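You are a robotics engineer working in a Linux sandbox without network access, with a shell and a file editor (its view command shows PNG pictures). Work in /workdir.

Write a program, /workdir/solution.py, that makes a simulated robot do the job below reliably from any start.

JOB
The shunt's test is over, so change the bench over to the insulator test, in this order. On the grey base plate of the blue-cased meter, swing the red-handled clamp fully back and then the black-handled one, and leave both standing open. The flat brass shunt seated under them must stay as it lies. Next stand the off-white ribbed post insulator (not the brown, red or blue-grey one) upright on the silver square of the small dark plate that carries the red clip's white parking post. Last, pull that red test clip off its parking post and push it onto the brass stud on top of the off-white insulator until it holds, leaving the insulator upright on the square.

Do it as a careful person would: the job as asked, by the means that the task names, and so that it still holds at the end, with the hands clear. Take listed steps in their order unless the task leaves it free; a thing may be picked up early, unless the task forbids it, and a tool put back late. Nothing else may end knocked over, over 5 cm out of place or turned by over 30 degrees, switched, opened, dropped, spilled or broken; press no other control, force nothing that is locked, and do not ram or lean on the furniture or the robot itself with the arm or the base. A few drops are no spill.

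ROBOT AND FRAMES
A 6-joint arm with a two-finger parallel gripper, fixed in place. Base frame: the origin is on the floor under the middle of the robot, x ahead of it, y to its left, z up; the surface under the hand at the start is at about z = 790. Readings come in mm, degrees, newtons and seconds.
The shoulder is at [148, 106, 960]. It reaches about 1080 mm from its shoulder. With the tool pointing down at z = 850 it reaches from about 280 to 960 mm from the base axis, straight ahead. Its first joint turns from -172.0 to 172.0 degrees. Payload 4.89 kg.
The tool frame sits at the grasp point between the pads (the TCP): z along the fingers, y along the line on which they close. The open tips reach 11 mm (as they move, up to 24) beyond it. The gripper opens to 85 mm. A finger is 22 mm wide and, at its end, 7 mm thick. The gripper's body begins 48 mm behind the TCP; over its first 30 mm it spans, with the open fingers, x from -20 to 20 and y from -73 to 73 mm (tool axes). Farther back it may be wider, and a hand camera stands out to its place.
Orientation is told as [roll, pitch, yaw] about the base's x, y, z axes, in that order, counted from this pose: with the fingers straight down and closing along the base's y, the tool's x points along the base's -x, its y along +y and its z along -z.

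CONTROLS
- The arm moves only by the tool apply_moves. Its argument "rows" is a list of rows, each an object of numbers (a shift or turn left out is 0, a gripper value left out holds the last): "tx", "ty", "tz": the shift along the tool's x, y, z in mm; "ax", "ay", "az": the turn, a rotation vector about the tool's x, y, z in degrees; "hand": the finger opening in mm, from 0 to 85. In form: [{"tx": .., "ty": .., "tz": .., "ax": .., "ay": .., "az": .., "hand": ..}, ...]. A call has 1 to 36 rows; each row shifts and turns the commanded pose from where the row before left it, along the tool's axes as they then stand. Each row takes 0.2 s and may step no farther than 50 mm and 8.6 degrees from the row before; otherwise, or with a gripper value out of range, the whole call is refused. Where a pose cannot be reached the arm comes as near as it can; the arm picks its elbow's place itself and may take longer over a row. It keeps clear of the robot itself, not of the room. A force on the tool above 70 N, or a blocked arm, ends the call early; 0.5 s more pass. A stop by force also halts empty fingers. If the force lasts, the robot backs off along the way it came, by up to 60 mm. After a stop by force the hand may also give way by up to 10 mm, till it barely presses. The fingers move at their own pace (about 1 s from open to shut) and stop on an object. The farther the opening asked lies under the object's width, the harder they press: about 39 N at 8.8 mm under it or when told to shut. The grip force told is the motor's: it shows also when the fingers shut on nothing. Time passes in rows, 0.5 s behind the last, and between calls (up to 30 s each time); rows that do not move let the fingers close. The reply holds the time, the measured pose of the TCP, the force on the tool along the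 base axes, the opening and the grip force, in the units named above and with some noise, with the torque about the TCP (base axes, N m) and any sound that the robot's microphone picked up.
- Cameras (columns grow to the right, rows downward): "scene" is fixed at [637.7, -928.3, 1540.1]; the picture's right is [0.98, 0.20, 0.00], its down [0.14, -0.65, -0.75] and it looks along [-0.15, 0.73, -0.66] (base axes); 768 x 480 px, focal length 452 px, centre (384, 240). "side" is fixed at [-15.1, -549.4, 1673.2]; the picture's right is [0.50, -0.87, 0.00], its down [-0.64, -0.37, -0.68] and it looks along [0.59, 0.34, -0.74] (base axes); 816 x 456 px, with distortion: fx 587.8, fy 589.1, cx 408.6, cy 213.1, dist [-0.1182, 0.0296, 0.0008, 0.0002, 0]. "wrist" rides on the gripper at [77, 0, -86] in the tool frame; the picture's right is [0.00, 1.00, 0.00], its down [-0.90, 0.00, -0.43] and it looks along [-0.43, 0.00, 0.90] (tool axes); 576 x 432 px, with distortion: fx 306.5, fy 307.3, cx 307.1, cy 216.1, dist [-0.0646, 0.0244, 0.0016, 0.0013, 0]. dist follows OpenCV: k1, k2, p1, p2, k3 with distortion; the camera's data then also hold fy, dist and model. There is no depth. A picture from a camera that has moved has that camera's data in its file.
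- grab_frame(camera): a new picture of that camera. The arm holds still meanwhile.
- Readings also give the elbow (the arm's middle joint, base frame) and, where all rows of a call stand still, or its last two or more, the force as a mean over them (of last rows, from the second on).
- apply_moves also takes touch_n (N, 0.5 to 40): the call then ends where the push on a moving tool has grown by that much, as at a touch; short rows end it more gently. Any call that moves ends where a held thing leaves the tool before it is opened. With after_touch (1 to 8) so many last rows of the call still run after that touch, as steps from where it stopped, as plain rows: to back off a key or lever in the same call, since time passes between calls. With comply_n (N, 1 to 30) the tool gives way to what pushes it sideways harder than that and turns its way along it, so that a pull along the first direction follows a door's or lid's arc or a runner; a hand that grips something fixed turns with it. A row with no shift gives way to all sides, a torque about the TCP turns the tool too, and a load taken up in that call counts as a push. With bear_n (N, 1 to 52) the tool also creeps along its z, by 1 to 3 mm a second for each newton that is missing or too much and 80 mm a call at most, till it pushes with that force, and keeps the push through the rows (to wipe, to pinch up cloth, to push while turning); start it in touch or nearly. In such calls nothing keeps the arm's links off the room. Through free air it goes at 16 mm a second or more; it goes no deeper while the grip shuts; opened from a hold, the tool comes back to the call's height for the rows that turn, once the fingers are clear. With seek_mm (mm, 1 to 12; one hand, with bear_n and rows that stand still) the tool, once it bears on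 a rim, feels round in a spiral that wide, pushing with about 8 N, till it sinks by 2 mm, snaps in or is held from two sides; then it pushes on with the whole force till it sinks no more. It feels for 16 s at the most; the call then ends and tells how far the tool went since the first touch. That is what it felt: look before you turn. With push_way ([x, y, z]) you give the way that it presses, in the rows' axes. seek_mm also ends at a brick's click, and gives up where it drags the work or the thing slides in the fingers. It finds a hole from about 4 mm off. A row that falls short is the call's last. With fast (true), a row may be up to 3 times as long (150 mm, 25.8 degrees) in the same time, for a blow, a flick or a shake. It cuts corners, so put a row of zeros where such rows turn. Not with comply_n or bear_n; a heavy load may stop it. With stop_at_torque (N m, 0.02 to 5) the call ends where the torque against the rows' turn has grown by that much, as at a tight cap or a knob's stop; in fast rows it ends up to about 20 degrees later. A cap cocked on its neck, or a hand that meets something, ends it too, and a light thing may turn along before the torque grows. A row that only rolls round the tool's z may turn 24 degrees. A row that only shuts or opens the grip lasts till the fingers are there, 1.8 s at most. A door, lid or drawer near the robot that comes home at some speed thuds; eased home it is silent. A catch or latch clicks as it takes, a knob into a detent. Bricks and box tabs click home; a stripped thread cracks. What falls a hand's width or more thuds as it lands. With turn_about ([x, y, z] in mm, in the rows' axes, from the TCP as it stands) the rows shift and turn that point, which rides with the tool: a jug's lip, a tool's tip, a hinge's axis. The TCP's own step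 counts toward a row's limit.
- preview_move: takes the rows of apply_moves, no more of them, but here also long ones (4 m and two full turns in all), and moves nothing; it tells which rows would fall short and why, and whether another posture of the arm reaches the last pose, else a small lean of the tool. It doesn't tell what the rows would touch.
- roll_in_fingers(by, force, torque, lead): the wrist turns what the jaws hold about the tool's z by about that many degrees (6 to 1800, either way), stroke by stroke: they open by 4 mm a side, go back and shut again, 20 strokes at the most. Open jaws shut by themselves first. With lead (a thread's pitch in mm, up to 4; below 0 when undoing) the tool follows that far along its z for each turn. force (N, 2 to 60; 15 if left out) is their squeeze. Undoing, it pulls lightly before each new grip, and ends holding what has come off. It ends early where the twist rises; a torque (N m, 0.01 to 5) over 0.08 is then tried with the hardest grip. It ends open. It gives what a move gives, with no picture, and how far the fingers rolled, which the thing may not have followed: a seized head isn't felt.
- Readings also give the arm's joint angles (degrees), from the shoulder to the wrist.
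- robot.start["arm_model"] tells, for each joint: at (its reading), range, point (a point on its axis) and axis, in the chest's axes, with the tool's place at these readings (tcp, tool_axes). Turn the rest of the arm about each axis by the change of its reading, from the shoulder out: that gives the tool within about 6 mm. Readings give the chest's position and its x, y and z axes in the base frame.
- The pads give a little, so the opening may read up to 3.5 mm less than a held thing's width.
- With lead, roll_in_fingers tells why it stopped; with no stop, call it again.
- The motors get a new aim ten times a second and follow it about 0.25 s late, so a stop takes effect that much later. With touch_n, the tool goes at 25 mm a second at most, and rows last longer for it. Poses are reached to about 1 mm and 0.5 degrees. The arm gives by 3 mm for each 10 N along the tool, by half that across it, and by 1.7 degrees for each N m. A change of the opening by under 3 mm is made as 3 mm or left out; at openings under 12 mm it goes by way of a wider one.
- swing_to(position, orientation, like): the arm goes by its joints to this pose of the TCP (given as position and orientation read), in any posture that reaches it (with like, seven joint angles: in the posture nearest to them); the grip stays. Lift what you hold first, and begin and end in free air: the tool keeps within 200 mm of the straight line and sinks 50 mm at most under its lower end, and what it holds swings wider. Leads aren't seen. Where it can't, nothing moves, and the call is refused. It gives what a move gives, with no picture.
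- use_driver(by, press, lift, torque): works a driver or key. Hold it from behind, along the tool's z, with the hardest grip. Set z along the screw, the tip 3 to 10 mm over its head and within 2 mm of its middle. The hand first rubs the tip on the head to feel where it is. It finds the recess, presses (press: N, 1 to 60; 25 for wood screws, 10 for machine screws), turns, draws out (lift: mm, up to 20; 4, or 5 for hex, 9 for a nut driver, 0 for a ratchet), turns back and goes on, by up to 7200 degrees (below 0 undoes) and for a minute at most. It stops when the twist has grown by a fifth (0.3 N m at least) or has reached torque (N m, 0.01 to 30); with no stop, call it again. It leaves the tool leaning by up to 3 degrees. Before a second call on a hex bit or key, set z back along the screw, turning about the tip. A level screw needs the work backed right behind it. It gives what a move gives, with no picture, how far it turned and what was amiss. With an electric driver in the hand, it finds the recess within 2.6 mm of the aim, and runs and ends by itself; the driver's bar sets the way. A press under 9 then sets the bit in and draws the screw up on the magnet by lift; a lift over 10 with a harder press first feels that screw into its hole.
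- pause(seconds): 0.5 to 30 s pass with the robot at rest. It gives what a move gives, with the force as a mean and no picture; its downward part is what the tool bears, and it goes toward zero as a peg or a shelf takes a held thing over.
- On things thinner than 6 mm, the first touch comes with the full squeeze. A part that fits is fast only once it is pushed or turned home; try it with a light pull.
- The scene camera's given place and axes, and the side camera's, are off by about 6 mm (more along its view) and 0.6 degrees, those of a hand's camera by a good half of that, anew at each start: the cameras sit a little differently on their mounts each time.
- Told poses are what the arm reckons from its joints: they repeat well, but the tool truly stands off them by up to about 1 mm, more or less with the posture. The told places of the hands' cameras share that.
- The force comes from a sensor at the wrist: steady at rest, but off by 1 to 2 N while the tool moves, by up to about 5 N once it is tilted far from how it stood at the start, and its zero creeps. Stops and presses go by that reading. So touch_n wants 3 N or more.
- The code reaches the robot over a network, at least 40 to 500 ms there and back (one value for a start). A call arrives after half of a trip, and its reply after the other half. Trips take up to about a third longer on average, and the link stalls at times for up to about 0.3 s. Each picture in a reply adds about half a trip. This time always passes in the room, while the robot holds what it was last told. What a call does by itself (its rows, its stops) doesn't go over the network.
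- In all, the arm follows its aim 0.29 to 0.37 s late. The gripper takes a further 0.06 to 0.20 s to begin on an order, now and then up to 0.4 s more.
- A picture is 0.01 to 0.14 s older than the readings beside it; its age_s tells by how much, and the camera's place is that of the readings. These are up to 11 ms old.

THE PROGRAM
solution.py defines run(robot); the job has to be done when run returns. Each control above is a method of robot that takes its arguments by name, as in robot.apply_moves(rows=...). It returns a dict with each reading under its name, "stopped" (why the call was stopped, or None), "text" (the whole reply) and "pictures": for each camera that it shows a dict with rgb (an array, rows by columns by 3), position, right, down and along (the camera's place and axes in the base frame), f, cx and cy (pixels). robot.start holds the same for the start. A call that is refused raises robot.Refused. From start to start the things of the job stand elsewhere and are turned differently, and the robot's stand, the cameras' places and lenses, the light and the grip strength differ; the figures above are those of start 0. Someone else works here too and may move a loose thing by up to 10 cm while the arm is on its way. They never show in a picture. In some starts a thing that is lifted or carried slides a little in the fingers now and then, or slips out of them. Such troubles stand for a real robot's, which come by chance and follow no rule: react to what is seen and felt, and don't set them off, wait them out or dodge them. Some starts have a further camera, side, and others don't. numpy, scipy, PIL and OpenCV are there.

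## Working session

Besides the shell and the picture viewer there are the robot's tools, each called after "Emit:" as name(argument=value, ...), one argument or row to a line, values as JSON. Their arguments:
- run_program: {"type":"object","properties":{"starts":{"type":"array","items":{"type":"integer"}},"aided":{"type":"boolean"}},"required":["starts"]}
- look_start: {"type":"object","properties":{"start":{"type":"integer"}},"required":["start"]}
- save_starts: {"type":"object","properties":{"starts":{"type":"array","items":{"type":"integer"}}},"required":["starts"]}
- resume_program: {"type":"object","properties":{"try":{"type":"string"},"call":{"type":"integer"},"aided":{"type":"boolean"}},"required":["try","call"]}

Start 0 reads:
t: 0.0
position: [536.4, -221.7, 1149.1]
orientation: [-0.1, 0.0, 0.0]
wrist_force: [0.0, 0.0, 0.0]
moment: [0.0, 0.0, 0.0]
finger_gap: 85.0
gripper_force: 0.1
joint angles: [-39.7, 2.2, 0.0, 86.9, 89.1, 90.1, -39.7]
elbow: [77.1, -4.9, 1385.0]
chest position: [0.1, -0.1, 960.1]
chest axes: [[1.0, -0.0004, 0.0], [0.0004, 1.0, 0.0], [0.0, 0.0, 1.0]]
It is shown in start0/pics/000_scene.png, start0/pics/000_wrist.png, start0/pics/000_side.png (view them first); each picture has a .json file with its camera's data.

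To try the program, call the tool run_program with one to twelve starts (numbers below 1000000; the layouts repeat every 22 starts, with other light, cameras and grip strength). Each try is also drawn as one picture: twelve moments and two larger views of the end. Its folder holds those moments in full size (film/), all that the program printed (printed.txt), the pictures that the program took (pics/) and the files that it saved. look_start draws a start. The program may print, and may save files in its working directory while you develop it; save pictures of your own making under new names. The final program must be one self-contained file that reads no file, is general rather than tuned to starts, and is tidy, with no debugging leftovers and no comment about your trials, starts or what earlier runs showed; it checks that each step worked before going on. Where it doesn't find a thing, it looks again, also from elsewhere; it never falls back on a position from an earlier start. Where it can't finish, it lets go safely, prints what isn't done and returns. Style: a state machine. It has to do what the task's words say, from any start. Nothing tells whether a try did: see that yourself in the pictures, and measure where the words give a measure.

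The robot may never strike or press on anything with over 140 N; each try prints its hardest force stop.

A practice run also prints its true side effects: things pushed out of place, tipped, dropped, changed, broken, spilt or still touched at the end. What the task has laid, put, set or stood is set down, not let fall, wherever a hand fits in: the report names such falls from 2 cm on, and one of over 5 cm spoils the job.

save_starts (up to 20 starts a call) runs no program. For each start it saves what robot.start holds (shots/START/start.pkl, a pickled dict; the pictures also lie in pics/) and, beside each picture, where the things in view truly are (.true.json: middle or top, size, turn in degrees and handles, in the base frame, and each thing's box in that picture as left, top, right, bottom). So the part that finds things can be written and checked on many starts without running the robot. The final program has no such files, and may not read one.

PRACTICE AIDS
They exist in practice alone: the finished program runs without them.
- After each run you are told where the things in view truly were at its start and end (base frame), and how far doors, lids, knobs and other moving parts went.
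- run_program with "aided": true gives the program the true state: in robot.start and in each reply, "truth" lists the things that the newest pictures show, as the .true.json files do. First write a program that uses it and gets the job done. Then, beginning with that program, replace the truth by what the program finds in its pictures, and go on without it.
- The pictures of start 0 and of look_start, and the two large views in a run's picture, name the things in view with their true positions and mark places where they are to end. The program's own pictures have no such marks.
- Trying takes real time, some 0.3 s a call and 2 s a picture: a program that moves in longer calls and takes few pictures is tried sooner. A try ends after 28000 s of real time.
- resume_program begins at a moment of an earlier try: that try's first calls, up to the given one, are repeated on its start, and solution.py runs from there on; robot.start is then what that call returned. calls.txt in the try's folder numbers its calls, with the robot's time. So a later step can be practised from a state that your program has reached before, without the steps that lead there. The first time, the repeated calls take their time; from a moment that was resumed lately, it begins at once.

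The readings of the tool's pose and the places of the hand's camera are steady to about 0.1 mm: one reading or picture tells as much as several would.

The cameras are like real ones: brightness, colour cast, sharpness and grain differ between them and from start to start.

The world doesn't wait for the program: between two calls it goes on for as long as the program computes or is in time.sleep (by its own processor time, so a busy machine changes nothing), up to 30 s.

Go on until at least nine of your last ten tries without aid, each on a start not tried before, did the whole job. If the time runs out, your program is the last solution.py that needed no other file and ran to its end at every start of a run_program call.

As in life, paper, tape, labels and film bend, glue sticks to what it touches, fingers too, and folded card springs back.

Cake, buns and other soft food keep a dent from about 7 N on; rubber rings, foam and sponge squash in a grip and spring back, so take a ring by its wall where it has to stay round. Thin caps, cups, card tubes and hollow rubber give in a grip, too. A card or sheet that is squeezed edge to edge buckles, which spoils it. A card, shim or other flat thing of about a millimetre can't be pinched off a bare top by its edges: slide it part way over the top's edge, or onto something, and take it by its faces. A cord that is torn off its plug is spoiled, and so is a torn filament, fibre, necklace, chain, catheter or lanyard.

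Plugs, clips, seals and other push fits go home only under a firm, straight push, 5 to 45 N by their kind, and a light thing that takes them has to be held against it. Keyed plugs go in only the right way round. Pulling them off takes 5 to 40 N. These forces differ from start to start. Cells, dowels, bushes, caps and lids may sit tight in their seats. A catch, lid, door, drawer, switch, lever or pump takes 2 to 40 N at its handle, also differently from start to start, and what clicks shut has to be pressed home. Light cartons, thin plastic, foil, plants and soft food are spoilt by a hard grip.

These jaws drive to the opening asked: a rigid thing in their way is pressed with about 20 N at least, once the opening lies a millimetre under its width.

```bash
cd /workdir; ls -laR . | head -50; cat start0/pics/*.json; nproc; free -g; python3 -V; python3 -c "import cv2, numpy, scipy; print(cv2.__version__, numpy.__version__, scipy.__version__)"
```

```text
.:
total 16
drwxr-xr-x  4 agent agent 4096 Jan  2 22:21 .
drwxr-xr-x 22 root  root  4096 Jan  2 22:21 ..
drwxr-xr-x  2 agent agent 4096 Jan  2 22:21 pics
drwxr-xr-x  3 agent agent 4096 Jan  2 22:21 start0

./pics:
total 8
drwxr-xr-x 2 agent agent 4096 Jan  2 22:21 .
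drwxr-xr-x 4 agent agent 4096 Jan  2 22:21 ..

./start0:
total 12
drwxr-xr-x 3 agent agent 4096 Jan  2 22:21 .
drwxr-xr-x 4 agent agent 4096 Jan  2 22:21 ..
drwxr-xr-x 2 agent agent 4096 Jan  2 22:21 pics

./start0/pics:
total 1496
drwxr-xr-x 2 agent agent   4096 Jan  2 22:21 .
drwxr-xr-x 3 agent agent   4096 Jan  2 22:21 ..
-rw-r--r-- 1 agent agent    195 Jan  1  1970 000_scene.json
-rw-r--r-- 1 agent agent 533674 Jan  1  1970 000_scene.png
-rw-r--r-- 1 agent agent    275 Jan  1  1970 000_side.json
-rw-r--r-- 1 agent agent 605522 Jan  1  1970 000_side.png
-rw-r--r-- 1 agent agent    274 Jan  1  1970 000_wrist.json
-rw-r--r-- 1 agent agent 365632 Jan  1  1970 000_wrist.png
{"position": [637.7, -928.3, 1540.1], "right": [0.9789, 0.2045, 0.0], "down": [0.1352, -0.6471, -0.7503], "along": [-0.1535, 0.7345, -0.661], "f": 451.6, "cx": 384.0, "cy": 240.0, "age_s": 0.107}{"position": [-15.1, -549.4, 1673.2], "right": [0.5016, -0.8651, 0.0], "down": [-0.6365, -0.3691, -0.6773], "along": [0.5859, 0.3397, -0.7357], "f": 587.8, "cx": 408.6, "cy": 213.1, "fy": 589.1, "dist": [-0.1182, 0.0296, 0.0008, 0.0002, 0], "model": "radial", "age_s": 0.094}{"position": [459.6, -222.6, 1235.4], "right": [0.0009, 1.0, -0.0004], "down": [0.9022, -0.0006, 0.4314], "along": [0.4314, -0.0008, -0.9022], "f": 306.5, "cx": 307.1, "cy": 216.1, "fy": 307.3, "dist": [-0.0646, 0.0244, 0.0016, 0.0013, 0], "model": "radial", "age_s": 0.105}2
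               total        used        free      shared  buff/cache   available
Mem:               3           0           3           0           0           3
Swap:              0           0           0
Python 3.13.15
4.12.0 2.3.5 1.16.1
```

View /workdir/start0/pics/000_scene.png

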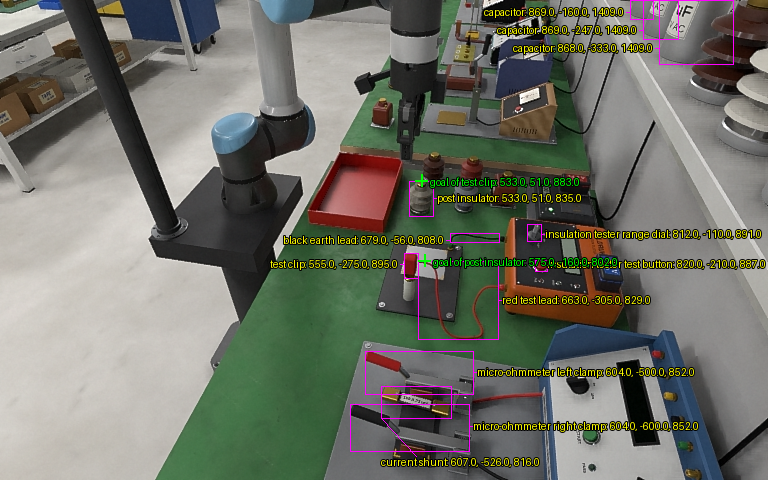

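View /workdir/start0/pics/000_wrist.png

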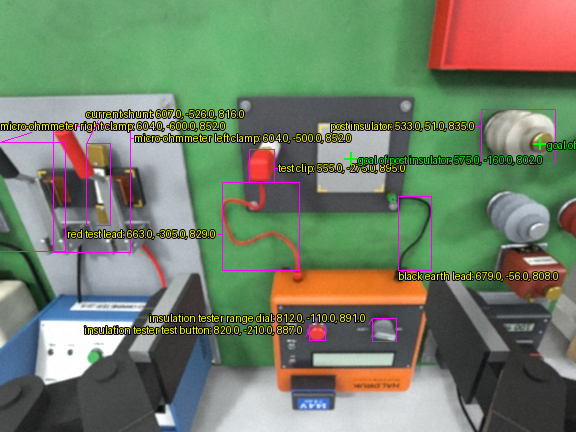

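View /workdir/start0/pics/000_side.png

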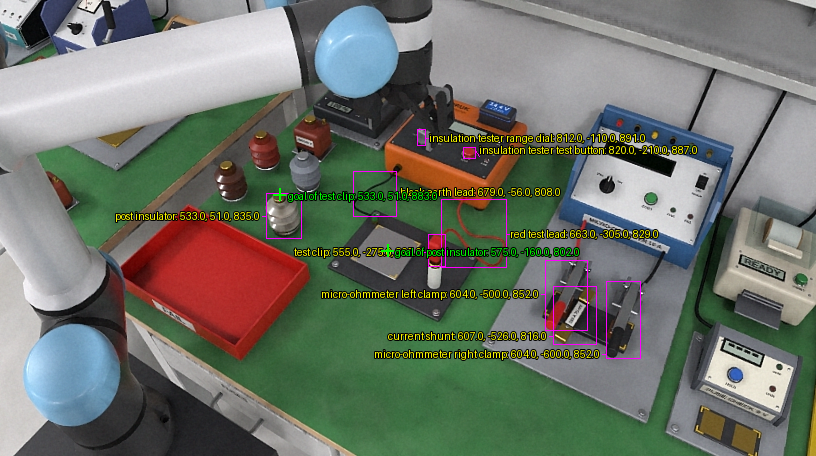

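Emit:
save_starts(
  starts=[0,1,2,3,4,5,6,7,8,9,10,11,12,13,14,15,16,17,18,19],
)

```text
shots/0: start.pkl, pics/000_scene.true.json, pics/000_wrist.true.json, pics/000_side.true.json
shots/1: start.pkl, pics/000_scene.true.json, pics/000_wrist.true.json, pics/000_side.true.json
shots/2: start.pkl, pics/000_scene.true.json, pics/000_wrist.true.json, pics/000_side.true.json
shots/3: start.pkl, pics/000_scene.true.json, pics/000_wrist.true.json, pics/000_side.true.json
shots/4: start.pkl, pics/000_scene.true.json, pics/000_wrist.true.json, pics/000_side.true.json
shots/5: start.pkl, pics/000_scene.true.json, pics/000_wrist.true.json, pics/000_side.true.json
shots/6: start.pkl, pics/000_scene.true.json, pics/000_wrist.true.json, pics/000_side.true.json
shots/7: start.pkl, pics/000_scene.true.json, pics/000_wrist.true.json, pics/000_side.true.json
shots/8: start.pkl, pics/000_scene.true.json, pics/000_wrist.true.json, pics/000_side.true.json
shots/9: start.pkl, pics/000_scene.true.json, pics/000_wrist.true.json, pics/000_side.true.json
shots/10: start.pkl, pics/000_scene.true.json, pics/000_wrist.true.json, pics/000_side.true.json
shots/11: start.pkl, pics/000_scene.true.json, pics/000_wrist.true.json, pics/000_side.true.json
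shots/12: start.pkl, pics/000_scene.true.json, pics/000_wrist.true.json, pics/000_side.true.json
shots/13: start.pkl, pics/000_scene.true.json, pics/000_wrist.true.json, pics/000_side.true.json
shots/14: start.pkl, pics/000_scene.true.json, pics/000_wrist.true.json, pics/000_side.true.json
shots/15: start.pkl, pics/000_scene.true.json, pics/000_wrist.true.json, pics/000_side.true.json
shots/16: start.pkl, pics/000_scene.true.json, pics/000_wrist.true.json, pics/000_side.true.json
shots/17: start.pkl, pics/000_scene.true.json, pics/000_wrist.true.json, pics/000_side.true.json
shots/18: start.pkl, pics/000_scene.true.json, pics/000_wrist.true.json, pics/000_side.true.json
shots/19: start.pkl, pics/000_scene.true.json, pics/000_wrist.true.json, pics/000_side.true.json
```

Emit:
save_starts(
  starts=[20,21,22,23,24,25,26,27,28,29,30,31,32,33,34,35,36,37,38,39],
)

```text
shots/20: start.pkl, pics/000_scene.true.json, pics/000_wrist.true.json, pics/000_side.true.json
shots/21: start.pkl, pics/000_scene.true.json, pics/000_wrist.true.json, pics/000_side.true.json
shots/22: start.pkl, pics/000_scene.true.json, pics/000_wrist.true.json, pics/000_side.true.json
shots/23: start.pkl, pics/000_scene.true.json, pics/000_wrist.true.json, pics/000_side.true.json
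shots/24: start.pkl, pics/000_scene.true.json, pics/000_wrist.true.json, pics/000_side.true.json
shots/25: start.pkl, pics/000_scene.true.json, pics/000_wrist.true.json, pics/000_side.true.json
shots/26: start.pkl, pics/000_scene.true.json, pics/000_wrist.true.json, pics/000_side.true.json
shots/27: start.pkl, pics/000_scene.true.json, pics/000_wrist.true.json, pics/000_side.true.json
shots/28: start.pkl, pics/000_scene.true.json, pics/000_wrist.true.json, pics/000_side.true.json
shots/29: start.pkl, pics/000_scene.true.json, pics/000_wrist.true.json, pics/000_side.true.json
shots/30: start.pkl, pics/000_scene.true.json, pics/000_wrist.true.json, pics/000_side.true.json
shots/31: start.pkl, pics/000_scene.true.json, pics/000_wrist.true.json, pics/000_side.true.json
shots/32: start.pkl, pics/000_scene.true.json, pics/000_wrist.true.json, pics/000_side.true.json
shots/33: start.pkl, pics/000_scene.true.json, pics/000_wrist.true.json, pics/000_side.true.json
shots/34: start.pkl, pics/000_scene.true.json, pics/000_wrist.true.json, pics/000_side.true.json
shots/35: start.pkl, pics/000_scene.true.json, pics/000_wrist.true.json, pics/000_side.true.json
shots/36: start.pkl, pics/000_scene.true.json, pics/000_wrist.true.json, pics/000_side.true.json
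shots/37: start.pkl, pics/000_scene.true.json, pics/000_wrist.true.json, pics/000_side.true.json
shots/38: start.pkl, pics/000_scene.true.json, pics/000_wrist.true.json, pics/000_side.true.json
shots/39: start.pkl, pics/000_scene.true.json, pics/000_wrist.true.json, pics/000_side.true.json
```

```bash
cd /workdir; ls shots/0/pics; for f in shots/0/pics/*.true.json; do echo $f; cat $f; echo; done; python3 -c "
import pickle
d=pickle.load(open('shots/0/start.pkl','rb'))
for k,v in d.items():
    if k=='pictures':
        for c,p in v.items(): print(c,{a:(b if a!='rgb' else b.shape) for a,b in p.items()})
    else: print(k,repr(v))
"
```

```text
000_scene.json
000_scene.png
000_scene.true.json
000_side.json
000_side.png
000_side.true.json
000_wrist.json
000_wrist.png
000_wrist.true.json
shots/0/pics/000_scene.true.json
{"time_s": 0.0, "things": [{"name": "micro-ohmmeter left clamp", "centre": [604.0, -500.0, 852.0], "handles": [[543.0, -500.0, 881.0]], "moves": "turns", "axis": [0.0, 1.0, 0.0], "pivot": [690.0, -500.0, 844.0], "now": -0.0, "shut_open": [0.0, 80.0], "box": [365, 351, 473, 394]}, {"name": "micro-ohmmeter right clamp", "centre": [604.0, -600.0, 852.0], "handles": [[543.0, -600.0, 881.0]], "moves": "turns", "axis": [0.0, 1.0, 0.0], "pivot": [690.0, -600.0, 844.0], "now": -0.0, "shut_open": [0.0, 80.0], "box": [350, 404, 469, 451]}, {"name": "current shunt", "centre": [607.0, -526.0, 816.0], "size": [120.0, 22.0, 14.0], "yaw": -7.0, "tilt": 2, "foot_top_z": [807.0, 825.0], "box": [381, 386, 451, 418]}, {"name": "post insulator", "centre": [533.0, 51.0, 835.0], "size": [60.0, 60.0, 90.0], "yaw": 112.0, "tilt": 0, "foot_top_z": [790.0, 880.0], "box": [409, 181, 433, 216]}, {"name": "earth plate", "top": [575.0, -160.0, 802.0], "size": [100.0, 100.0], "yaw": -90.0},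 {"name": "test clip", "centre": [555.0, -275.0, 895.0], "size": [22.0, 26.0, 58.0], "yaw": -90.0, "tilt": 0, "foot_top_z": [866.0, 925.0], "box": [404, 253, 418, 278]}, {"name": "red test lead", "centre": [663.0, -305.0, 829.0], "corners": [[642.0, -351.0, 803.0], [715.0, -344.0, 793.0], [741.0, -240.0, 835.0], [571.0, -275.0, 910.0]], "top_z": 910.0, "box": [418, 261, 498, 339]}, {"name": "insulation tester test button", "centre": [820.0, -210.0, 887.0], "handles": [[820.0, -210.0, 891.0]], "moves": "slides", "axis": [0.0, 0.0, -1.0], "now": -0.0, "shut_open": [0.0, 3.0], "box": [535, 260, 547, 271]}, {"name": "insulation tester range dial", "centre": [812.0, -110.0, 891.0], "handles": [[812.0, -110.0, 896.0]], "moves": "turns", "axis": [0.0, 0.0, -1.0], "pivot": [812.0, -110.0, 880.0], "now": 0.0, "shut_open": [0.0, 150.0], "box": [527, 224, 541, 241]}, {"name": "black earth lead", "centre": [679.0, -56.0, 808.0], "corners": [[630.0, -90.0, 812.0], [741.0, -80.0, 835.0], [702.0, -42.0, 799.0], [642.0, -43.0, 798.0]], "top_z": 835.0, "box": [450, 233, 499, 242]}, {"name": "capacitor", "centre": [869.0, -247.0, 1409.0], "size": [50.0, 50.0, 99.0], "yaw": -91.0, "tilt": 0, "foot_top_z": [1360.0, 1459.0], "box": [643, 0, 678, 39]}, {"name": "capacitor", "centre": [869.0, -160.0, 1409.0], "size": [50.0, 50.0, 99.0], "yaw": -91.0, "tilt": 0, "foot_top_z": [1360.0, 1459.0], "box": [630, 0, 653, 19]}, {"name": "capacitor", "centre": [868.0, -333.0, 1409.0], "size": [50.0, 50.0, 99.0], "yaw": -89.0, "tilt": 0, "foot_top_z": [1360.0, 1459.0], "box": [659, 0, 733, 64]}]}
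shots/0/pics/000_side.true.json
{"time_s": 0.0, "things": [{"name": "micro-ohmmeter left clamp", "centre": [604.0, -500.0, 852.0], "handles": [[543.0, -500.0, 881.0]], "moves": "turns", "axis": [0.0, 1.0, 0.0], "pivot": [690.0, -500.0, 844.0], "now": -0.0, "shut_open": [0.0, 80.0], "box": [545, 260, 587, 330]}, {"name": "micro-ohmmeter right clamp", "centre": [604.0, -600.0, 852.0], "handles": [[543.0, -600.0, 881.0]], "moves": "turns", "axis": [0.0, 1.0, 0.0], "pivot": [690.0, -600.0, 844.0], "now": -0.0, "shut_open": [0.0, 80.0], "box": [606, 281, 640, 358]}, {"name": "current shunt", "centre": [607.0, -526.0, 816.0], "size": [120.0, 22.0, 14.0], "yaw": -7.0, "tilt": 2, "foot_top_z": [807.0, 825.0], "box": [553, 286, 596, 344]}, {"name": "post insulator", "centre": [533.0, 51.0, 835.0], "size": [60.0, 60.0, 90.0], "yaw": 112.0, "tilt": 0, "foot_top_z": [790.0, 880.0], "box": [266, 193, 301, 238]}, {"name": "earth plate", "top": [575.0, -160.0, 802.0], "size": [100.0, 100.0], "yaw": -90.0}, {"name": "test clip", "centre": [555.0, -275.0, 895.0], "size": [22.0, 26.0, 58.0], "yaw": -90.0, "tilt": 0, "foot_top_z": [866.0, 925.0], "box": [428, 234, 445, 266]}, {"name": "red test lead", "centre": [663.0, -305.0, 829.0], "corners": [[642.0, -351.0, 803.0], [715.0, -344.0, 793.0], [741.0, -240.0, 835.0], [571.0, -275.0, 910.0]], "top_z": 910.0, "box": [441, 199, 506, 267]}, {"name": "insulation tester test button", "centre": [820.0, -210.0, 887.0], "handles": [[820.0, -210.0, 891.0]], "moves": "slides", "axis": [0.0, 0.0, -1.0], "now": -0.0, "shut_open": [0.0, 3.0], "box": [463, 147, 475, 158]}, {"name": "insulation tester range dial", "centre": [812.0, -110.0, 891.0], "handles": [[812.0, -110.0, 896.0]], "moves": "turns", "axis": [0.0, 0.0, -1.0], "pivot": [812.0, -110.0, 880.0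], "now": 0.0, "shut_open": [0.0, 150.0], "box": [417, 129, 425, 145]}, {"name": "black earth lead", "centre": [679.0, -56.0, 808.0], "corners": [[630.0, -90.0, 812.0], [741.0, -80.0, 835.0], [702.0, -42.0, 799.0], [642.0, -43.0, 798.0]], "top_z": 835.0, "box": [353, 171, 396, 216]}, {"name": "capacitor", "centre": [869.0, -247.0, 1409.0], "size": [50.0, 50.0, 99.0], "yaw": -91.0, "tilt": 0, "foot_top_z": [1360.0, 1459.0]}, {"name": "capacitor", "centre": [869.0, -160.0, 1409.0], "size": [50.0, 50.0, 99.0], "yaw": -91.0, "tilt": 0, "foot_top_z": [1360.0, 1459.0]}, {"name": "capacitor", "centre": [868.0, -333.0, 1409.0], "size": [50.0, 50.0, 99.0], "yaw": -89.0, "tilt": 0, "foot_top_z": [1360.0, 1459.0]}]}
shots/0/pics/000_wrist.true.json
{"time_s": 0.0, "things": [{"name": "micro-ohmmeter left clamp", "centre": [604.0, -500.0, 852.0], "handles": [[543.0, -500.0, 881.0]], "moves": "turns", "axis": [0.0, 1.0, 0.0], "pivot": [690.0, -500.0, 844.0], "now": -0.0, "shut_open": [0.0, 80.0], "box": [53, 126, 130, 252]}, {"name": "micro-ohmmeter right clamp", "centre": [604.0, -600.0, 852.0], "handles": [[543.0, -600.0, 881.0]], "moves": "turns", "axis": [0.0, 1.0, 0.0], "pivot": [690.0, -600.0, 844.0], "now": -0.0, "shut_open": [0.0, 80.0], "box": [-3, 142, 65, 251]}, {"name": "current shunt", "centre": [607.0, -526.0, 816.0], "size": [120.0, 22.0, 14.0], "yaw": -7.0, "tilt": 2, "foot_top_z": [807.0, 825.0], "box": [86, 143, 110, 225]}, {"name": "post insulator", "centre": [533.0, 51.0, 835.0], "size": [60.0, 60.0, 90.0], "yaw": 112.0, "tilt": 0, "foot_top_z": [790.0, 880.0], "box": [481, 109, 555, 163]}, {"name": "earth plate", "top": [575.0, -160.0, 802.0], "size": [100.0, 100.0], "yaw": -90.0}, {"name": "test clip", "centre": [555.0, -275.0, 895.0], "size": [22.0, 26.0, 58.0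], "yaw": -90.0, "tilt": 0, "foot_top_z": [866.0, 925.0], "box": [249, 149, 274, 182]}, {"name": "red test lead", "centre": [663.0, -305.0, 829.0], "corners": [[642.0, -351.0, 803.0], [715.0, -344.0, 793.0], [741.0, -240.0, 835.0], [571.0, -275.0, 910.0]], "top_z": 910.0, "box": [222, 182, 299, 270]}, {"name": "insulation tester test button", "centre": [820.0, -210.0, 887.0], "handles": [[820.0, -210.0, 891.0]], "moves": "slides", "axis": [0.0, 0.0, -1.0], "now": -0.0, "shut_open": [0.0, 3.0], "box": [309, 325, 325, 340]}, {"name": "insulation tester range dial", "centre": [812.0, -110.0, 891.0], "handles": [[812.0, -110.0, 896.0]], "moves": "turns", "axis": [0.0, 0.0, -1.0], "pivot": [812.0, -110.0, 880.0], "now": 0.0, "shut_open": [0.0, 150.0], "box": [372, 318, 396, 341]}, {"name": "black earth lead", "centre": [679.0, -56.0, 808.0], "corners": [[630.0, -90.0, 812.0], [741.0, -80.0, 835.0], [702.0, -42.0, 799.0], [642.0, -43.0, 798.0]], "top_z": 835.0, "box": [398, 196, 431, 270]}, {"name": "capacitor", "centre": [869.0, -247.0, 1409.0], "size": [50.0, 50.0, 99.0], "yaw": -91.0, "tilt": 0, "foot_top_z": [1360.0, 1459.0]}, {"name": "capacitor", "centre": [869.0, -160.0, 1409.0], "size": [50.0, 50.0, 99.0], "yaw": -91.0, "tilt": 0, "foot_top_z": [1360.0, 1459.0]}, {"name": "capacitor", "centre": [868.0, -333.0, 1409.0], "size": [50.0, 50.0, 99.0], "yaw": -89.0, "tilt": 0, "foot_top_z": [1360.0, 1459.0]}]}
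stopped None
text 't: 0.0\nposition: [536.4, -221.7, 1149.1]\norientation: [-0.1, 0.0, 0.0]\nwrist_force: [0.0, 0.0, 0.0]\nmoment: [0.0, 0.0, 0.0]\nfinger_gap: 85.0\ngripper_force: 0.1\njoint angles: [-39.7, 2.2, 0.0, 86.9, 89.1, 90.1, -39.7]\nelbow: [77.1, -4.9, 1385.0]\nchest position: [0.1, -0.1, 960.1]\nchest axes: [[1.0, -0.0004, 0.0], [0.0004, 1.0, 0.0], [0.0, 0.0, 1.0]]'
t 0.0
position [536.4, -221.7, 1149.1]
orientation [-0.1, 0.0, 0.0]
wrist_force [0.0, 0.0, 0.0]
moment [0.0, 0.0, 0.0]
finger_gap 85.0
gripper_force 0.1
joint angles [-39.7, 2.2, 0.0, 86.9, 89.1, 90.1, -39.7]
elbow [77.1, -4.9, 1385.0]
chest position [0.1, -0.1, 960.1]
chest axes [[1.0, -0.0004, 0.0], [0.0004, 1.0, 0.0], [0.0, 0.0, 1.0]]
scene {'position': array([ 637.7, -928.3, 1540.1]), 'right': array([0.9789, 0.2045, 0.    ]), 'down': array([ 0.1352, -0.6471, -0.7503]), 'along': array([-0.1535,  0.7345, -0.661 ]), 'f': 451.6, 'cx': 384.0, 'cy': 240.0, 'age_s': 0.107, 'rgb': (480, 768, 3)}
wrist {'position': array([ 459.6, -222.6, 1235.4]), 'right': array([ 9.e-04,  1.e+00, -4.e-04]), 'down': array([ 9.022e-01, -6.000e-04,  4.314e-01]), 'along': array([ 4.314e-01, -8.000e-04, -9.022e-01]), 'f': 306.5, 'cx': 307.1, 'cy': 216.1, 'fy': 307.3, 'dist': array([-0.0646,  0.0244,  0.0016,  0.0013,  0.    ]), 'model': 'radial', 'age_s': 0.105, 'rgb': (432, 576, 3)}
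side {'position': array([ -15.1, -549.4, 1673.2]), 'right': array([ 0.5016, -0.8651,  0.    ]), 'down': array([-0.6365, -0.3691, -0.6773]), 'along': array([ 0.5859,  0.3397, -0.7357]), 'f': 587.8, 'cx': 408.6, 'cy': 213.1, 'fy': 589.1, 'dist': array([-0.1182,  0.0296,  0.0008,  0.0002,  0.    ]), 'model': 'radial', 'age_s': 0.094, 'rgb': (456, 816, 3)}
arm_model {'at': [-39.67, 2.18, 0.0, 86.88, 89.09, 90.05, -39.69], 'range': [[-170.0, 170.0], [-95.0, 112.0], [0.0, 0.0], [2.0, 164.0], [-66.0, 273.0], [-170.0, 170.0], [-175.0, 175.0]], 'point': [[60.0, 0.0, 0.0], [148.1, 106.2, 0.0], [148.1, 106.2, 0.0], [76.9, -4.9, 424.7], [378.6, -255.1, 431.1], [459.7, -157.4, 431.1], [536.7, -221.3, 331.2]], 'axis': [[0.0, 0.0, 1.0], [0.6383, 0.7698, 0.0], [0.0, 0.0, 0.0], [0.6383, 0.7698, 0.0], [-0.6383, -0.7698, 0.0], [-0.7698, 0.6383, -0.0005], [-0.0002, -0.001, -1.0]], 'slides': [False, False, False, False, False, False, False], 'tcp': [536.6, -221.5, 189.1], 'tool_axes': [[-1.0, -0.0003, 0.0002], [-0.0003, 1.0, -0.001], [-0.0002, -0.001, -1.0]]}
```

```bash
cd /workdir; mkdir -p dev; cat > dev/tab.py <<'E'
import pickle,json,glob,os,sys
for s in range(40):
    d=pickle.load(open(f'shots/{s}/start.pkl','rb'))
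    T={}
    for f in glob.glob(f'shots/{s}/pics/*.true.json'):
        for t in json.load(open(f))['things']: T[t['name']]=t
    def g(n,k): return T.get(n,{}).get(k)
    print(s,d['position'],d['orientation'],list(d['pictures']), d['chest position'])
    for n in ['micro-ohmmeter left clamp','micro-ohmmeter right clamp']:
        print('    ',g(n,'handles'),g(n,'pivot'),g(n,'axis'),g(n,'now'),g(n,'shut_open'),end=' |')
    print()
    print('     shunt',g('current shunt','centre'),g('current shunt','yaw'),g('current shunt','size'),'ins',g('post insulator','centre'),g('post insulator','size'),'plate',g('earth plate','top'),g('earth plate','yaw'),'clip',g('test clip','centre'),g('test clip','yaw'))
E
python3 dev/tab.py | head -75
```

```text
0 [536.4, -221.7, 1149.1] [-0.1, 0.0, 0.0] ['scene', 'wrist', 'side'] [0.1, -0.1, 960.1]
     [[543.0, -500.0, 881.0]] [690.0, -500.0, 844.0] [0.0, 1.0, 0.0] -0.0 [0.0, 80.0] |     [[543.0, -600.0, 881.0]] [690.0, -600.0, 844.0] [0.0, 1.0, 0.0] -0.0 [0.0, 80.0] |
     shunt [607.0, -526.0, 816.0] -7.0 [120.0, 22.0, 14.0] ins [533.0, 51.0, 835.0] [60.0, 60.0, 90.0] plate [575.0, -160.0, 802.0] -90.0 clip [555.0, -275.0, 895.0] -90.0
1 [559.4, -33.8, 1147.9] [0.0, 0.1, 0.0] ['scene', 'wrist', 'side'] [0.2, -0.0, 960.1]
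     [[593.0, -450.0, 881.0]] [740.0, -450.0, 844.0] [0.0, 1.0, 0.0] -0.0 [0.0, 80.0] |     [[593.0, -550.0, 881.0]] [740.0, -550.0, 844.0] [0.0, 1.0, 0.0] -0.0 [0.0, 80.0] |
     shunt [665.0, -500.0, 815.0] 180.0 [120.0, 22.0, 14.0] ins [710.0, 230.0, 835.0] [60.0, 60.0, 90.0] plate [625.0, -110.0, 802.0] -90.0 clip [605.0, -225.0, 895.0] -90.0
2 [530.8, -320.0, 1138.1] [0.0, 0.0, 0.0] ['scene', 'wrist', 'side'] [0.2, -0.0, 959.9]
     [[543.0, -300.0, 881.0]] [690.0, -300.0, 844.0] [0.0, 1.0, 0.0] -0.0 [0.0, 80.0] |     [[543.0, -400.0, 881.0]] [690.0, -400.0, 844.0] [0.0, 1.0, 0.0] -0.0 [0.0, 80.0] |
     shunt [607.0, -316.0, 817.0] -73.0 [120.0, 22.0, 14.0] ins [872.0, -431.0, 1405.0] [60.0, 60.0, 90.0] plate [575.0, 40.0, 802.0] -90.0 clip [555.0, -75.0, 895.0] -90.0
3 [537.7, -307.8, 1151.0] [0.1, 0.0, 0.1] ['scene', 'wrist', 'side'] [-0.1, 0.0, 960.0]
     [[543.0, -300.0, 881.0]] [690.0, -300.0, 844.0] [0.0, 1.0, 0.0] -0.0 [0.0, 80.0] |     [[543.0, -400.0, 881.0]] [690.0, -400.0, 844.0] [0.0, 1.0, 0.0] -0.0 [0.0, 80.0] |
     shunt [604.0, -384.0, 817.0] -92.0 [120.0, 22.0, 14.0] ins [872.0, -431.0, 1405.0] [60.0, 60.0, 90.0] plate [575.0, 40.0, 802.0] -90.0 clip [555.0, -75.0, 895.0] -90.0
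4 [305.3, -362.6, 1223.8] [0.1, 0.0, -0.1] ['scene', 'wrist', 'side'] [-0.0, 0.0, 960.1]
     [[543.0, -400.0, 882.0]] [690.0, -400.0, 844.0] [0.0, 1.0, 0.0] 0.3 [0.0, 80.0] |     [[543.0, -500.0, 881.0]] [690.0, -500.0, 844.0] [0.0, 1.0, 0.0] -0.0 [0.0, 80.0] |
     shunt [607.0, -426.0, 817.0] -67.0 [120.0, 22.0, 14.0] ins [717.0, 120.0, 835.0] [60.0, 60.0, 90.0] plate [575.0, -60.0, 802.0] -90.0 clip [555.0, -175.0, 895.0] -90.0
5 [460.9, 58.7, 1194.8] [0.0, -0.1, 0.1] ['scene', 'wrist', 'side'] [-0.0, 0.1, 959.9]
     [[593.0, -300.0, 881.0]] [740.0, -300.0, 844.0] [0.0, 1.0, 0.0] -0.0 [0.0, 80.0] |     [[593.0, -400.0, 881.0]] [740.0, -400.0, 844.0] [0.0, 1.0, 0.0] -0.0 [0.0, 80.0] |
     shunt [665.0, -350.0, 815.0] 180.0 [120.0, 22.0, 14.0] ins [590.0, 270.0, 835.0] [60.0, 60.0, 90.0] plate [625.0, 40.0, 802.0] -90.0 clip [605.0, -75.0, 895.0] -90.0
6 [537.2, -160.2, 1172.3] [-0.1, -0.1, 0.0] ['scene', 'wrist', 'side'] [-0.0, 0.1, 959.8]
     [[543.0, -400.0, 881.0]] [690.0, -400.0, 844.0] [0.0, 1.0, 0.0] -0.0 [0.0, 80.0] |     [[543.0, -500.0, 881.0]] [690.0, -500.0, 844.0] [0.0, 1.0, 0.0] -0.0 [0.0, 80.0] |
     shunt [615.0, -450.0, 815.0] 180.0 [120.0, 22.0, 14.0] ins [872.0, -343.0, 1405.0] [60.0, 60.0, 90.0] plate [575.0, -60.0, 802.0] -90.0 clip [555.0, -175.0, 895.0] -90.0
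7 [260.3, -515.3, 1134.2] [0.0, 0.0, 0.0] ['scene', 'wrist', 'side'] [-0.1, 0.0, 960.2]
     [[593.0, -500.0, 882.0]] [740.0, -500.0, 844.0] [0.0, 1.0, 0.0] 0.4 [0.0, 80.0] |     [[593.0, -600.0, 881.0]] [740.0, -600.0, 844.0] [0.0, 1.0, 0.0] -0.0 [0.0, 80.0] |
     shunt [655.0, -527.0, 817.0] 110.0 [120.0, 22.0, 14.0] ins [562.0, 9.0, 835.0] [60.0, 60.0, 90.0] plate [625.0, -160.0, 802.0] -90.0 clip [605.0, -275.0, 895.0] -90.0
8 [461.6, -317.9, 1186.1] [0.0, 0.0, 0.0] ['scene', 'wrist', 'side'] [0.0, 0.1, 960.0]
     [[643.0, -300.0, 881.0]] [790.0, -300.0, 844.0] [0.0, 1.0, 0.0] -0.0 [0.0, 80.0] |     [[643.0, -400.0, 881.0]] [790.0, -400.0, 844.0] [0.0, 1.0, 0.0] -0.0 [0.0, 80.0] |
     shunt [710.0, -331.0, 816.0] -179.0 [120.0, 22.0, 14.0] ins [612.0, 228.0, 835.0] [60.0, 60.0, 90.0] plate [675.0, 40.0, 802.0] -90.0 clip [655.0, -75.0, 895.0] -90.0
9 [473.6, -299.5, 1209.8] [0.0, 0.0, 0.0] ['scene', 'wrist', 'side'] [0.1, 0.1, 960.1]
     [[543.0, -350.0, 881.0]] [690.0, -350.0, 844.0] [0.0, 1.0, 0.0] -0.0 [0.0, 80.0] |     [[543.0, -450.0, 881.0]] [690.0, -450.0, 844.0] [0.0, 1.0, 0.0] -0.0 [0.0, 80.0] |
     shunt [615.0, -400.0, 815.0] 180.0 [120.0, 22.0, 14.0] ins [871.0, -387.0, 1405.0] [60.0, 60.0, 90.0] plate [575.0, -10.0, 802.0] -90.0 clip [555.0, -125.0, 895.0] -90.0
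10 [521.3, -301.5, 1143.2] [0.0, 0.0, 0.0] ['scene', 'wrist', 'side'] [-0.1, 0.0, 959.9]
     [[543.0, -450.0, 881.0]] [690.0, -450.0, 844.0] [0.0, 1.0, 0.0] -0.0 [0.0, 80.0] |     [[543.0, -550.0, 881.0]] [690.0, -550.0, 844.0] [0.0, 1.0, 0.0] -0.0 [0.0, 80.0] |
     shunt [622.0, -474.0, 817.0] 28.0 [120.0, 22.0, 14.0] ins [872.0, -393.0, 1405.0] [60.0, 60.0, 90.0] plate [575.0, -110.0, 802.0] -90.0 clip [555.0, -225.0, 895.0] -90.0
11 [296.2, -370.3, 1210.0] [0.0, 0.0, 0.0] ['scene', 'wrist', 'side'] [-0.1, -0.0, 959.8]
     [[593.0, -400.0, 881.0]] [740.0, -400.0, 844.0] [0.0, 1.0, 0.0] -0.0 [0.0, 80.0] |     [[593.0, -500.0, 881.0]] [740.0, -500.0, 844.0] [0.0, 1.0, 0.0] -0.0 [0.0, 80.0] |
     shunt [654.0, -413.0, 816.0] 158.0 [120.0, 22.0, 14.0] ins [613.0, 170.0, 835.0] [60.0, 60.0, 90.0] plate [625.0, -60.0, 802.0] -90.0 clip [605.0, -175.0, 895.0] -90.0
12 [374.6, -472.8, 1148.1] [0.0, 0.0, 0.0] ['scene', 'wrist', 'side'] [-0.0, -0.0, 960.0]
     [[543.0, -350.0, 881.0]] [690.0, -350.0, 844.0] [0.0, 1.0, 0.0] -0.0 [0.0, 80.0] |     [[543.0, -450.0, 881.0]] [690.0, -450.0, 844.0] [0.0, 1.0, 0.0] -0.0 [0.0, 80.0] |
     shunt [589.0, -362.0, 815.0] 149.0 [120.0, 22.0, 14.0] ins [515.0, 149.0, 835.0] [60.0, 60.0, 90.0] plate [575.0, -10.0, 802.0] -90.0 clip [555.0, -125.0, 895.0] -90.0
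13 [549.4, -109.2, 1134.8] [0.1, 0.0, -0.3] ['scene', 'wrist', 'side'] [0.0, -0.1, 960.0]
     [[693.0, -400.0, 881.0]] [840.0, -400.0, 844.0] [0.0, 1.0, 0.0] -0.0 [0.0, 80.0] |     [[693.0, -500.0, 881.0]] [840.0, -500.0, 844.0] [0.0, 1.0, 0.0] -0.0 [0.0, 80.0] |
     shunt [764.0, -477.0, 817.0] 157.0 [120.0, 22.0, 14.0] ins [722.0, 90.0, 835.0] [60.0, 60.0, 90.0] plate [725.0, -60.0, 802.0] -90.0 clip [705.0, -175.0, 895.0] -90.0
14 [379.5, -412.2, 1183.5] [0.0, 0.0, 0.0] ['scene', 'wrist', 'side'] [0.0, -0.0, 960.2]
     [[593.0, -350.0, 881.0]] [740.0, -350.0, 844.0] [0.0, 1.0, 0.0] -0.0 [0.0, 80.0] |     [[593.0, -450.0, 881.0]] [740.0, -450.0, 844.0] [0.0, 1.0, 0.0] -0.0 [0.0, 80.0] |
     shunt [666.0, -434.0, 817.0] -85.0 [120.0, 22.0, 14.0] ins [563.0, 101.0, 835.0] [60.0, 60.0, 90.0] plate [625.0, -10.0, 802.0] -90.0 clip [605.0, -125.0, 895.0] -90.0
15 [461.8, 109.2, 1220.9] [0.0, -0.2, -0.1] ['scene', 'wrist', 'side'] [-0.0, 0.1, 960.0]
     [[543.0, -350.0, 881.0]] [690.0, -350.0, 844.0] [0.0, 1.0, 0.0] -0.0 [0.0, 80.0] |     [[543.0, -450.0, 881.0]] [690.0, -450.0, 844.0] [0.0, 1.0, 0.0] -0.0 [0.0, 80.0] |
     shunt [613.0, -437.0, 817.0] -94.0 [120.0, 22.0, 14.0] ins [524.0, 160.0, 835.0] [60.0, 60.0, 90.0] plate [575.0, -10.0, 802.0] -90.0 clip [555.0, -125.0, 895.0] -90.0
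16 [521.6, 137.6, 1125.4] [0.0, 0.0, 0.0] ['scene', 'wrist', 'side'] [0.1, -0.0, 960.1]
     [[593.0, -450.0, 881.0]] [740.0, -450.0, 844.0] [0.0, 1.0, 0.0] -0.0 [0.0, 80.0] |     [[593.0, -550.0, 881.0]] [740.0, -550.0, 844.0] [0.0, 1.0, 0.0] -0.0 [0.0, 80.0] |
     shunt [671.0, -564.0, 816.0] -133.0 [120.0, 22.0, 14.0] ins [654.0, 230.0, 835.0] [60.0, 60.0, 90.0] plate [625.0, -110.0, 802.0] -90.0 clip [605.0, -225.0, 895.0] -90.0
17 [446.5, -335.1, 1203.4] [0.1, 0.0, 0.0] ['scene', 'wrist', 'side'] [0.1, 0.1, 960.0]
     [[643.0, -350.0, 881.0]] [790.0, -350.0, 844.0] [0.0, 1.0, 0.0] -0.0 [0.0, 80.0] |     [[643.0, -450.0, 881.0]] [790.0, -450.0, 844.0] [0.0, 1.0, 0.0] -0.0 [0.0, 80.0] |
     shunt [706.0, -433.0, 817.0] -87.0 [120.0, 22.0, 14.0] ins [610.0, 174.0, 835.0] [60.0, 60.0, 90.0] plate [675.0, -10.0, 802.0] -90.0 clip [655.0, -125.0, 895.0] -90.0
18 [502.1, 136.1, 1178.5] [0.0, 0.0, 0.0] ['scene', 'wrist', 'side'] [0.2, 0.0, 960.1]
     [[593.0, -300.0, 881.0]] [740.0, -300.0, 844.0] [0.0, 1.0, 0.0] -0.0 [0.0, 80.0] |     [[593.0, -400.0, 881.0]] [740.0, -400.0, 844.0] [0.0, 1.0, 0.0] -0.0 [0.0, 80.0] |
     shunt [665.0, -350.0, 815.0] 180.0 [120.0, 22.0, 14.0] ins [600.0, 380.0, 835.0] [60.0, 60.0, 90.0] plate [625.0, 40.0, 802.0] -90.0 clip [605.0, -75.0, 895.0] -90.0
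19 [517.5, 167.3, 1144.8] [0.0, -0.1, 0.0] ['scene', 'wrist', 'side'] [-0.1, 0.2, 960.1]
     [[593.0, -300.0, 881.0]] [740.0, -300.0, 844.0] [0.0, 1.0, 0.0] -0.0 [0.0, 80.0] |     [[593.0, -400.0, 881.0]] [740.0, -400.0, 844.0] [0.0, 1.0, 0.0] -0.0 [0.0, 80.0] |
     shunt [665.0, -350.0, 815.0] 180.0 [120.0, 22.0, 14.0] ins [710.0, 380.0, 835.0] [60.0, 60.0, 90.0] plate [625.0, 40.0, 802.0] -90.0 clip [605.0, -75.0, 895.0] -90.0
20 [208.4, -554.8, 1133.5] [0.0, 0.0, 0.0] ['scene', 'wrist', 'side'] [0.1, -0.2, 960.1]
     [[693.0, -500.0, 881.0]] [840.0, -500.0, 844.0] [0.0, 1.0, 0.0] -0.0 [0.0, 80.0] |     [[693.0, -600.0, 881.0]] [840.0, -600.0, 844.0] [0.0, 1.0, 0.0] -0.0 [0.0, 80.0] |
     shunt [765.0, -550.0, 815.0] 180.0 [120.0, 22.0, 14.0] ins [713.0, 64.0, 835.0] [60.0, 60.0, 90.0] plate [725.0, -160.0, 802.0] -90.0 clip [705.0, -275.0, 895.0] -90.0
21 [485.6, -295.1, 1193.5] [0.0, 0.0, 0.0] ['scene', 'wrist', 'side'] [-0.1, -0.1, 960.0]
     [[543.0, -450.0, 882.0]] [690.0, -450.0, 844.0] [0.0, 1.0, 0.0] 0.4 [0.0, 80.0] |     [[543.0, -550.0, 881.0]] [690.0, -550.0, 844.0] [0.0, 1.0, 0.0] -0.0 [0.0, 80.0] |
     shunt [610.0, -471.0, 817.0] -103.0 [120.0, 22.0, 14.0] ins [872.0, -393.0, 1405.0] [60.0, 60.0, 90.0] plate [575.0, -110.0, 802.0] -90.0 clip [555.0, -225.0, 895.0] -90.0
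22 [392.7, -399.8, 1126.0] [0.0, 0.0, 0.0] ['scene', 'wrist', 'side'] [0.1, -0.1, 959.8]
     [[543.0, -500.0, 881.0]] [690.0, -500.0, 844.0] [0.0, 1.0, 0.0] -0.0 [0.0, 80.0] |     [[543.0, -600.0, 881.0]] [690.0, -600.0, 844.0] [0.0, 1.0, 0.0] -0.0 [0.0, 80.0] |
     shunt [608.0, -526.0, 816.0] -7.0 [120.0, 22.0, 14.0] ins [533.0, 51.0, 835.0] [60.0, 60.0, 90.0] plate [575.0, -160.0, 802.0] -90.0 clip [555.0, -275.0, 895.0] -90.0
23 [384.1, -359.0, 1191.7] [0.0, 0.0, 0.0] ['scene', 'wrist', 'side'] [-0.1, 0.0, 960.0]
     [[593.0, -450.0, 881.0]] [740.0, -450.0, 844.0] [0.0, 1.0, 0.0] -0.0 [0.0, 80.0] |     [[593.0, -550.0, 881.0]] [740.0, -550.0, 844.0] [0.0, 1.0, 0.0] -0.0 [0.0, 80.0] |
     shunt [665.0, -500.0, 815.0] 180.0 [120.0, 22.0, 14.0] ins [590.0, 120.0, 835.0] [60.0, 60.0, 90.0] plate [625.0, -110.0, 802.0] -90.0 clip [605.0, -225.0, 895.0] -90.0
24 [463.1, -102.5, 1220.4] [-0.1, 0.0, 0.0] ['scene', 'wrist', 'side'] [0.1, 0.0, 959.9]
     [[543.0, -300.0, 881.0]] [690.0, -300.0, 844.0] [0.0, 1.0, 0.0] -0.0 [0.0, 80.0] |     [[543.0, -400.0, 881.0]] [690.0, -400.0, 844.0] [0.0, 1.0, 0.0] -0.0 [0.0, 80.0] |
     shunt [608.0, -315.0, 817.0] -73.0 [120.0, 22.0, 14.0] ins [501.0, 249.0, 835.0] [60.0, 60.0, 90.0] plate [575.0, 40.0, 802.0] -90.0 clip [555.0, -75.0, 895.0] -90.0Exception ignored on flushing sys.stdout:
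BrokenPipeError: [Errno 32] Broken pipe
```

```bash
cd /workdir; cat > dev/mont.py <<'E'
import cv2,numpy as np,sys
def mont(ims,cols,size=None):
    if size: ims=[cv2.resize(i,size,interpolation=cv2.INTER_AREA) for i in ims]
    while len(ims)%cols: ims.append(np.zeros_like(ims[0]))
    return np.vstack([np.hstack(ims[i:i+cols]) for i in range(0,len(ims),cols)])
if __name__=='__main__':
    for cam in ['wrist','scene']:
        for k in range(2):
            ims=[]
            for s in range(k*12,k*12+12):
                im=cv2.imread(f'shots/{s}/pics/000_{cam}.png'); cv2.putText(im,str(s),(5,30),0,1,(0,255,255),2); ims.append(im)
            cv2.imwrite(f'dev/m_{cam}{k}.png',mont(ims,4 if cam=='wrist' else 3,(480,360) if cam=='wrist' else (640,400)))
E
python3 dev/mont.py
```

```text
(no output)
```

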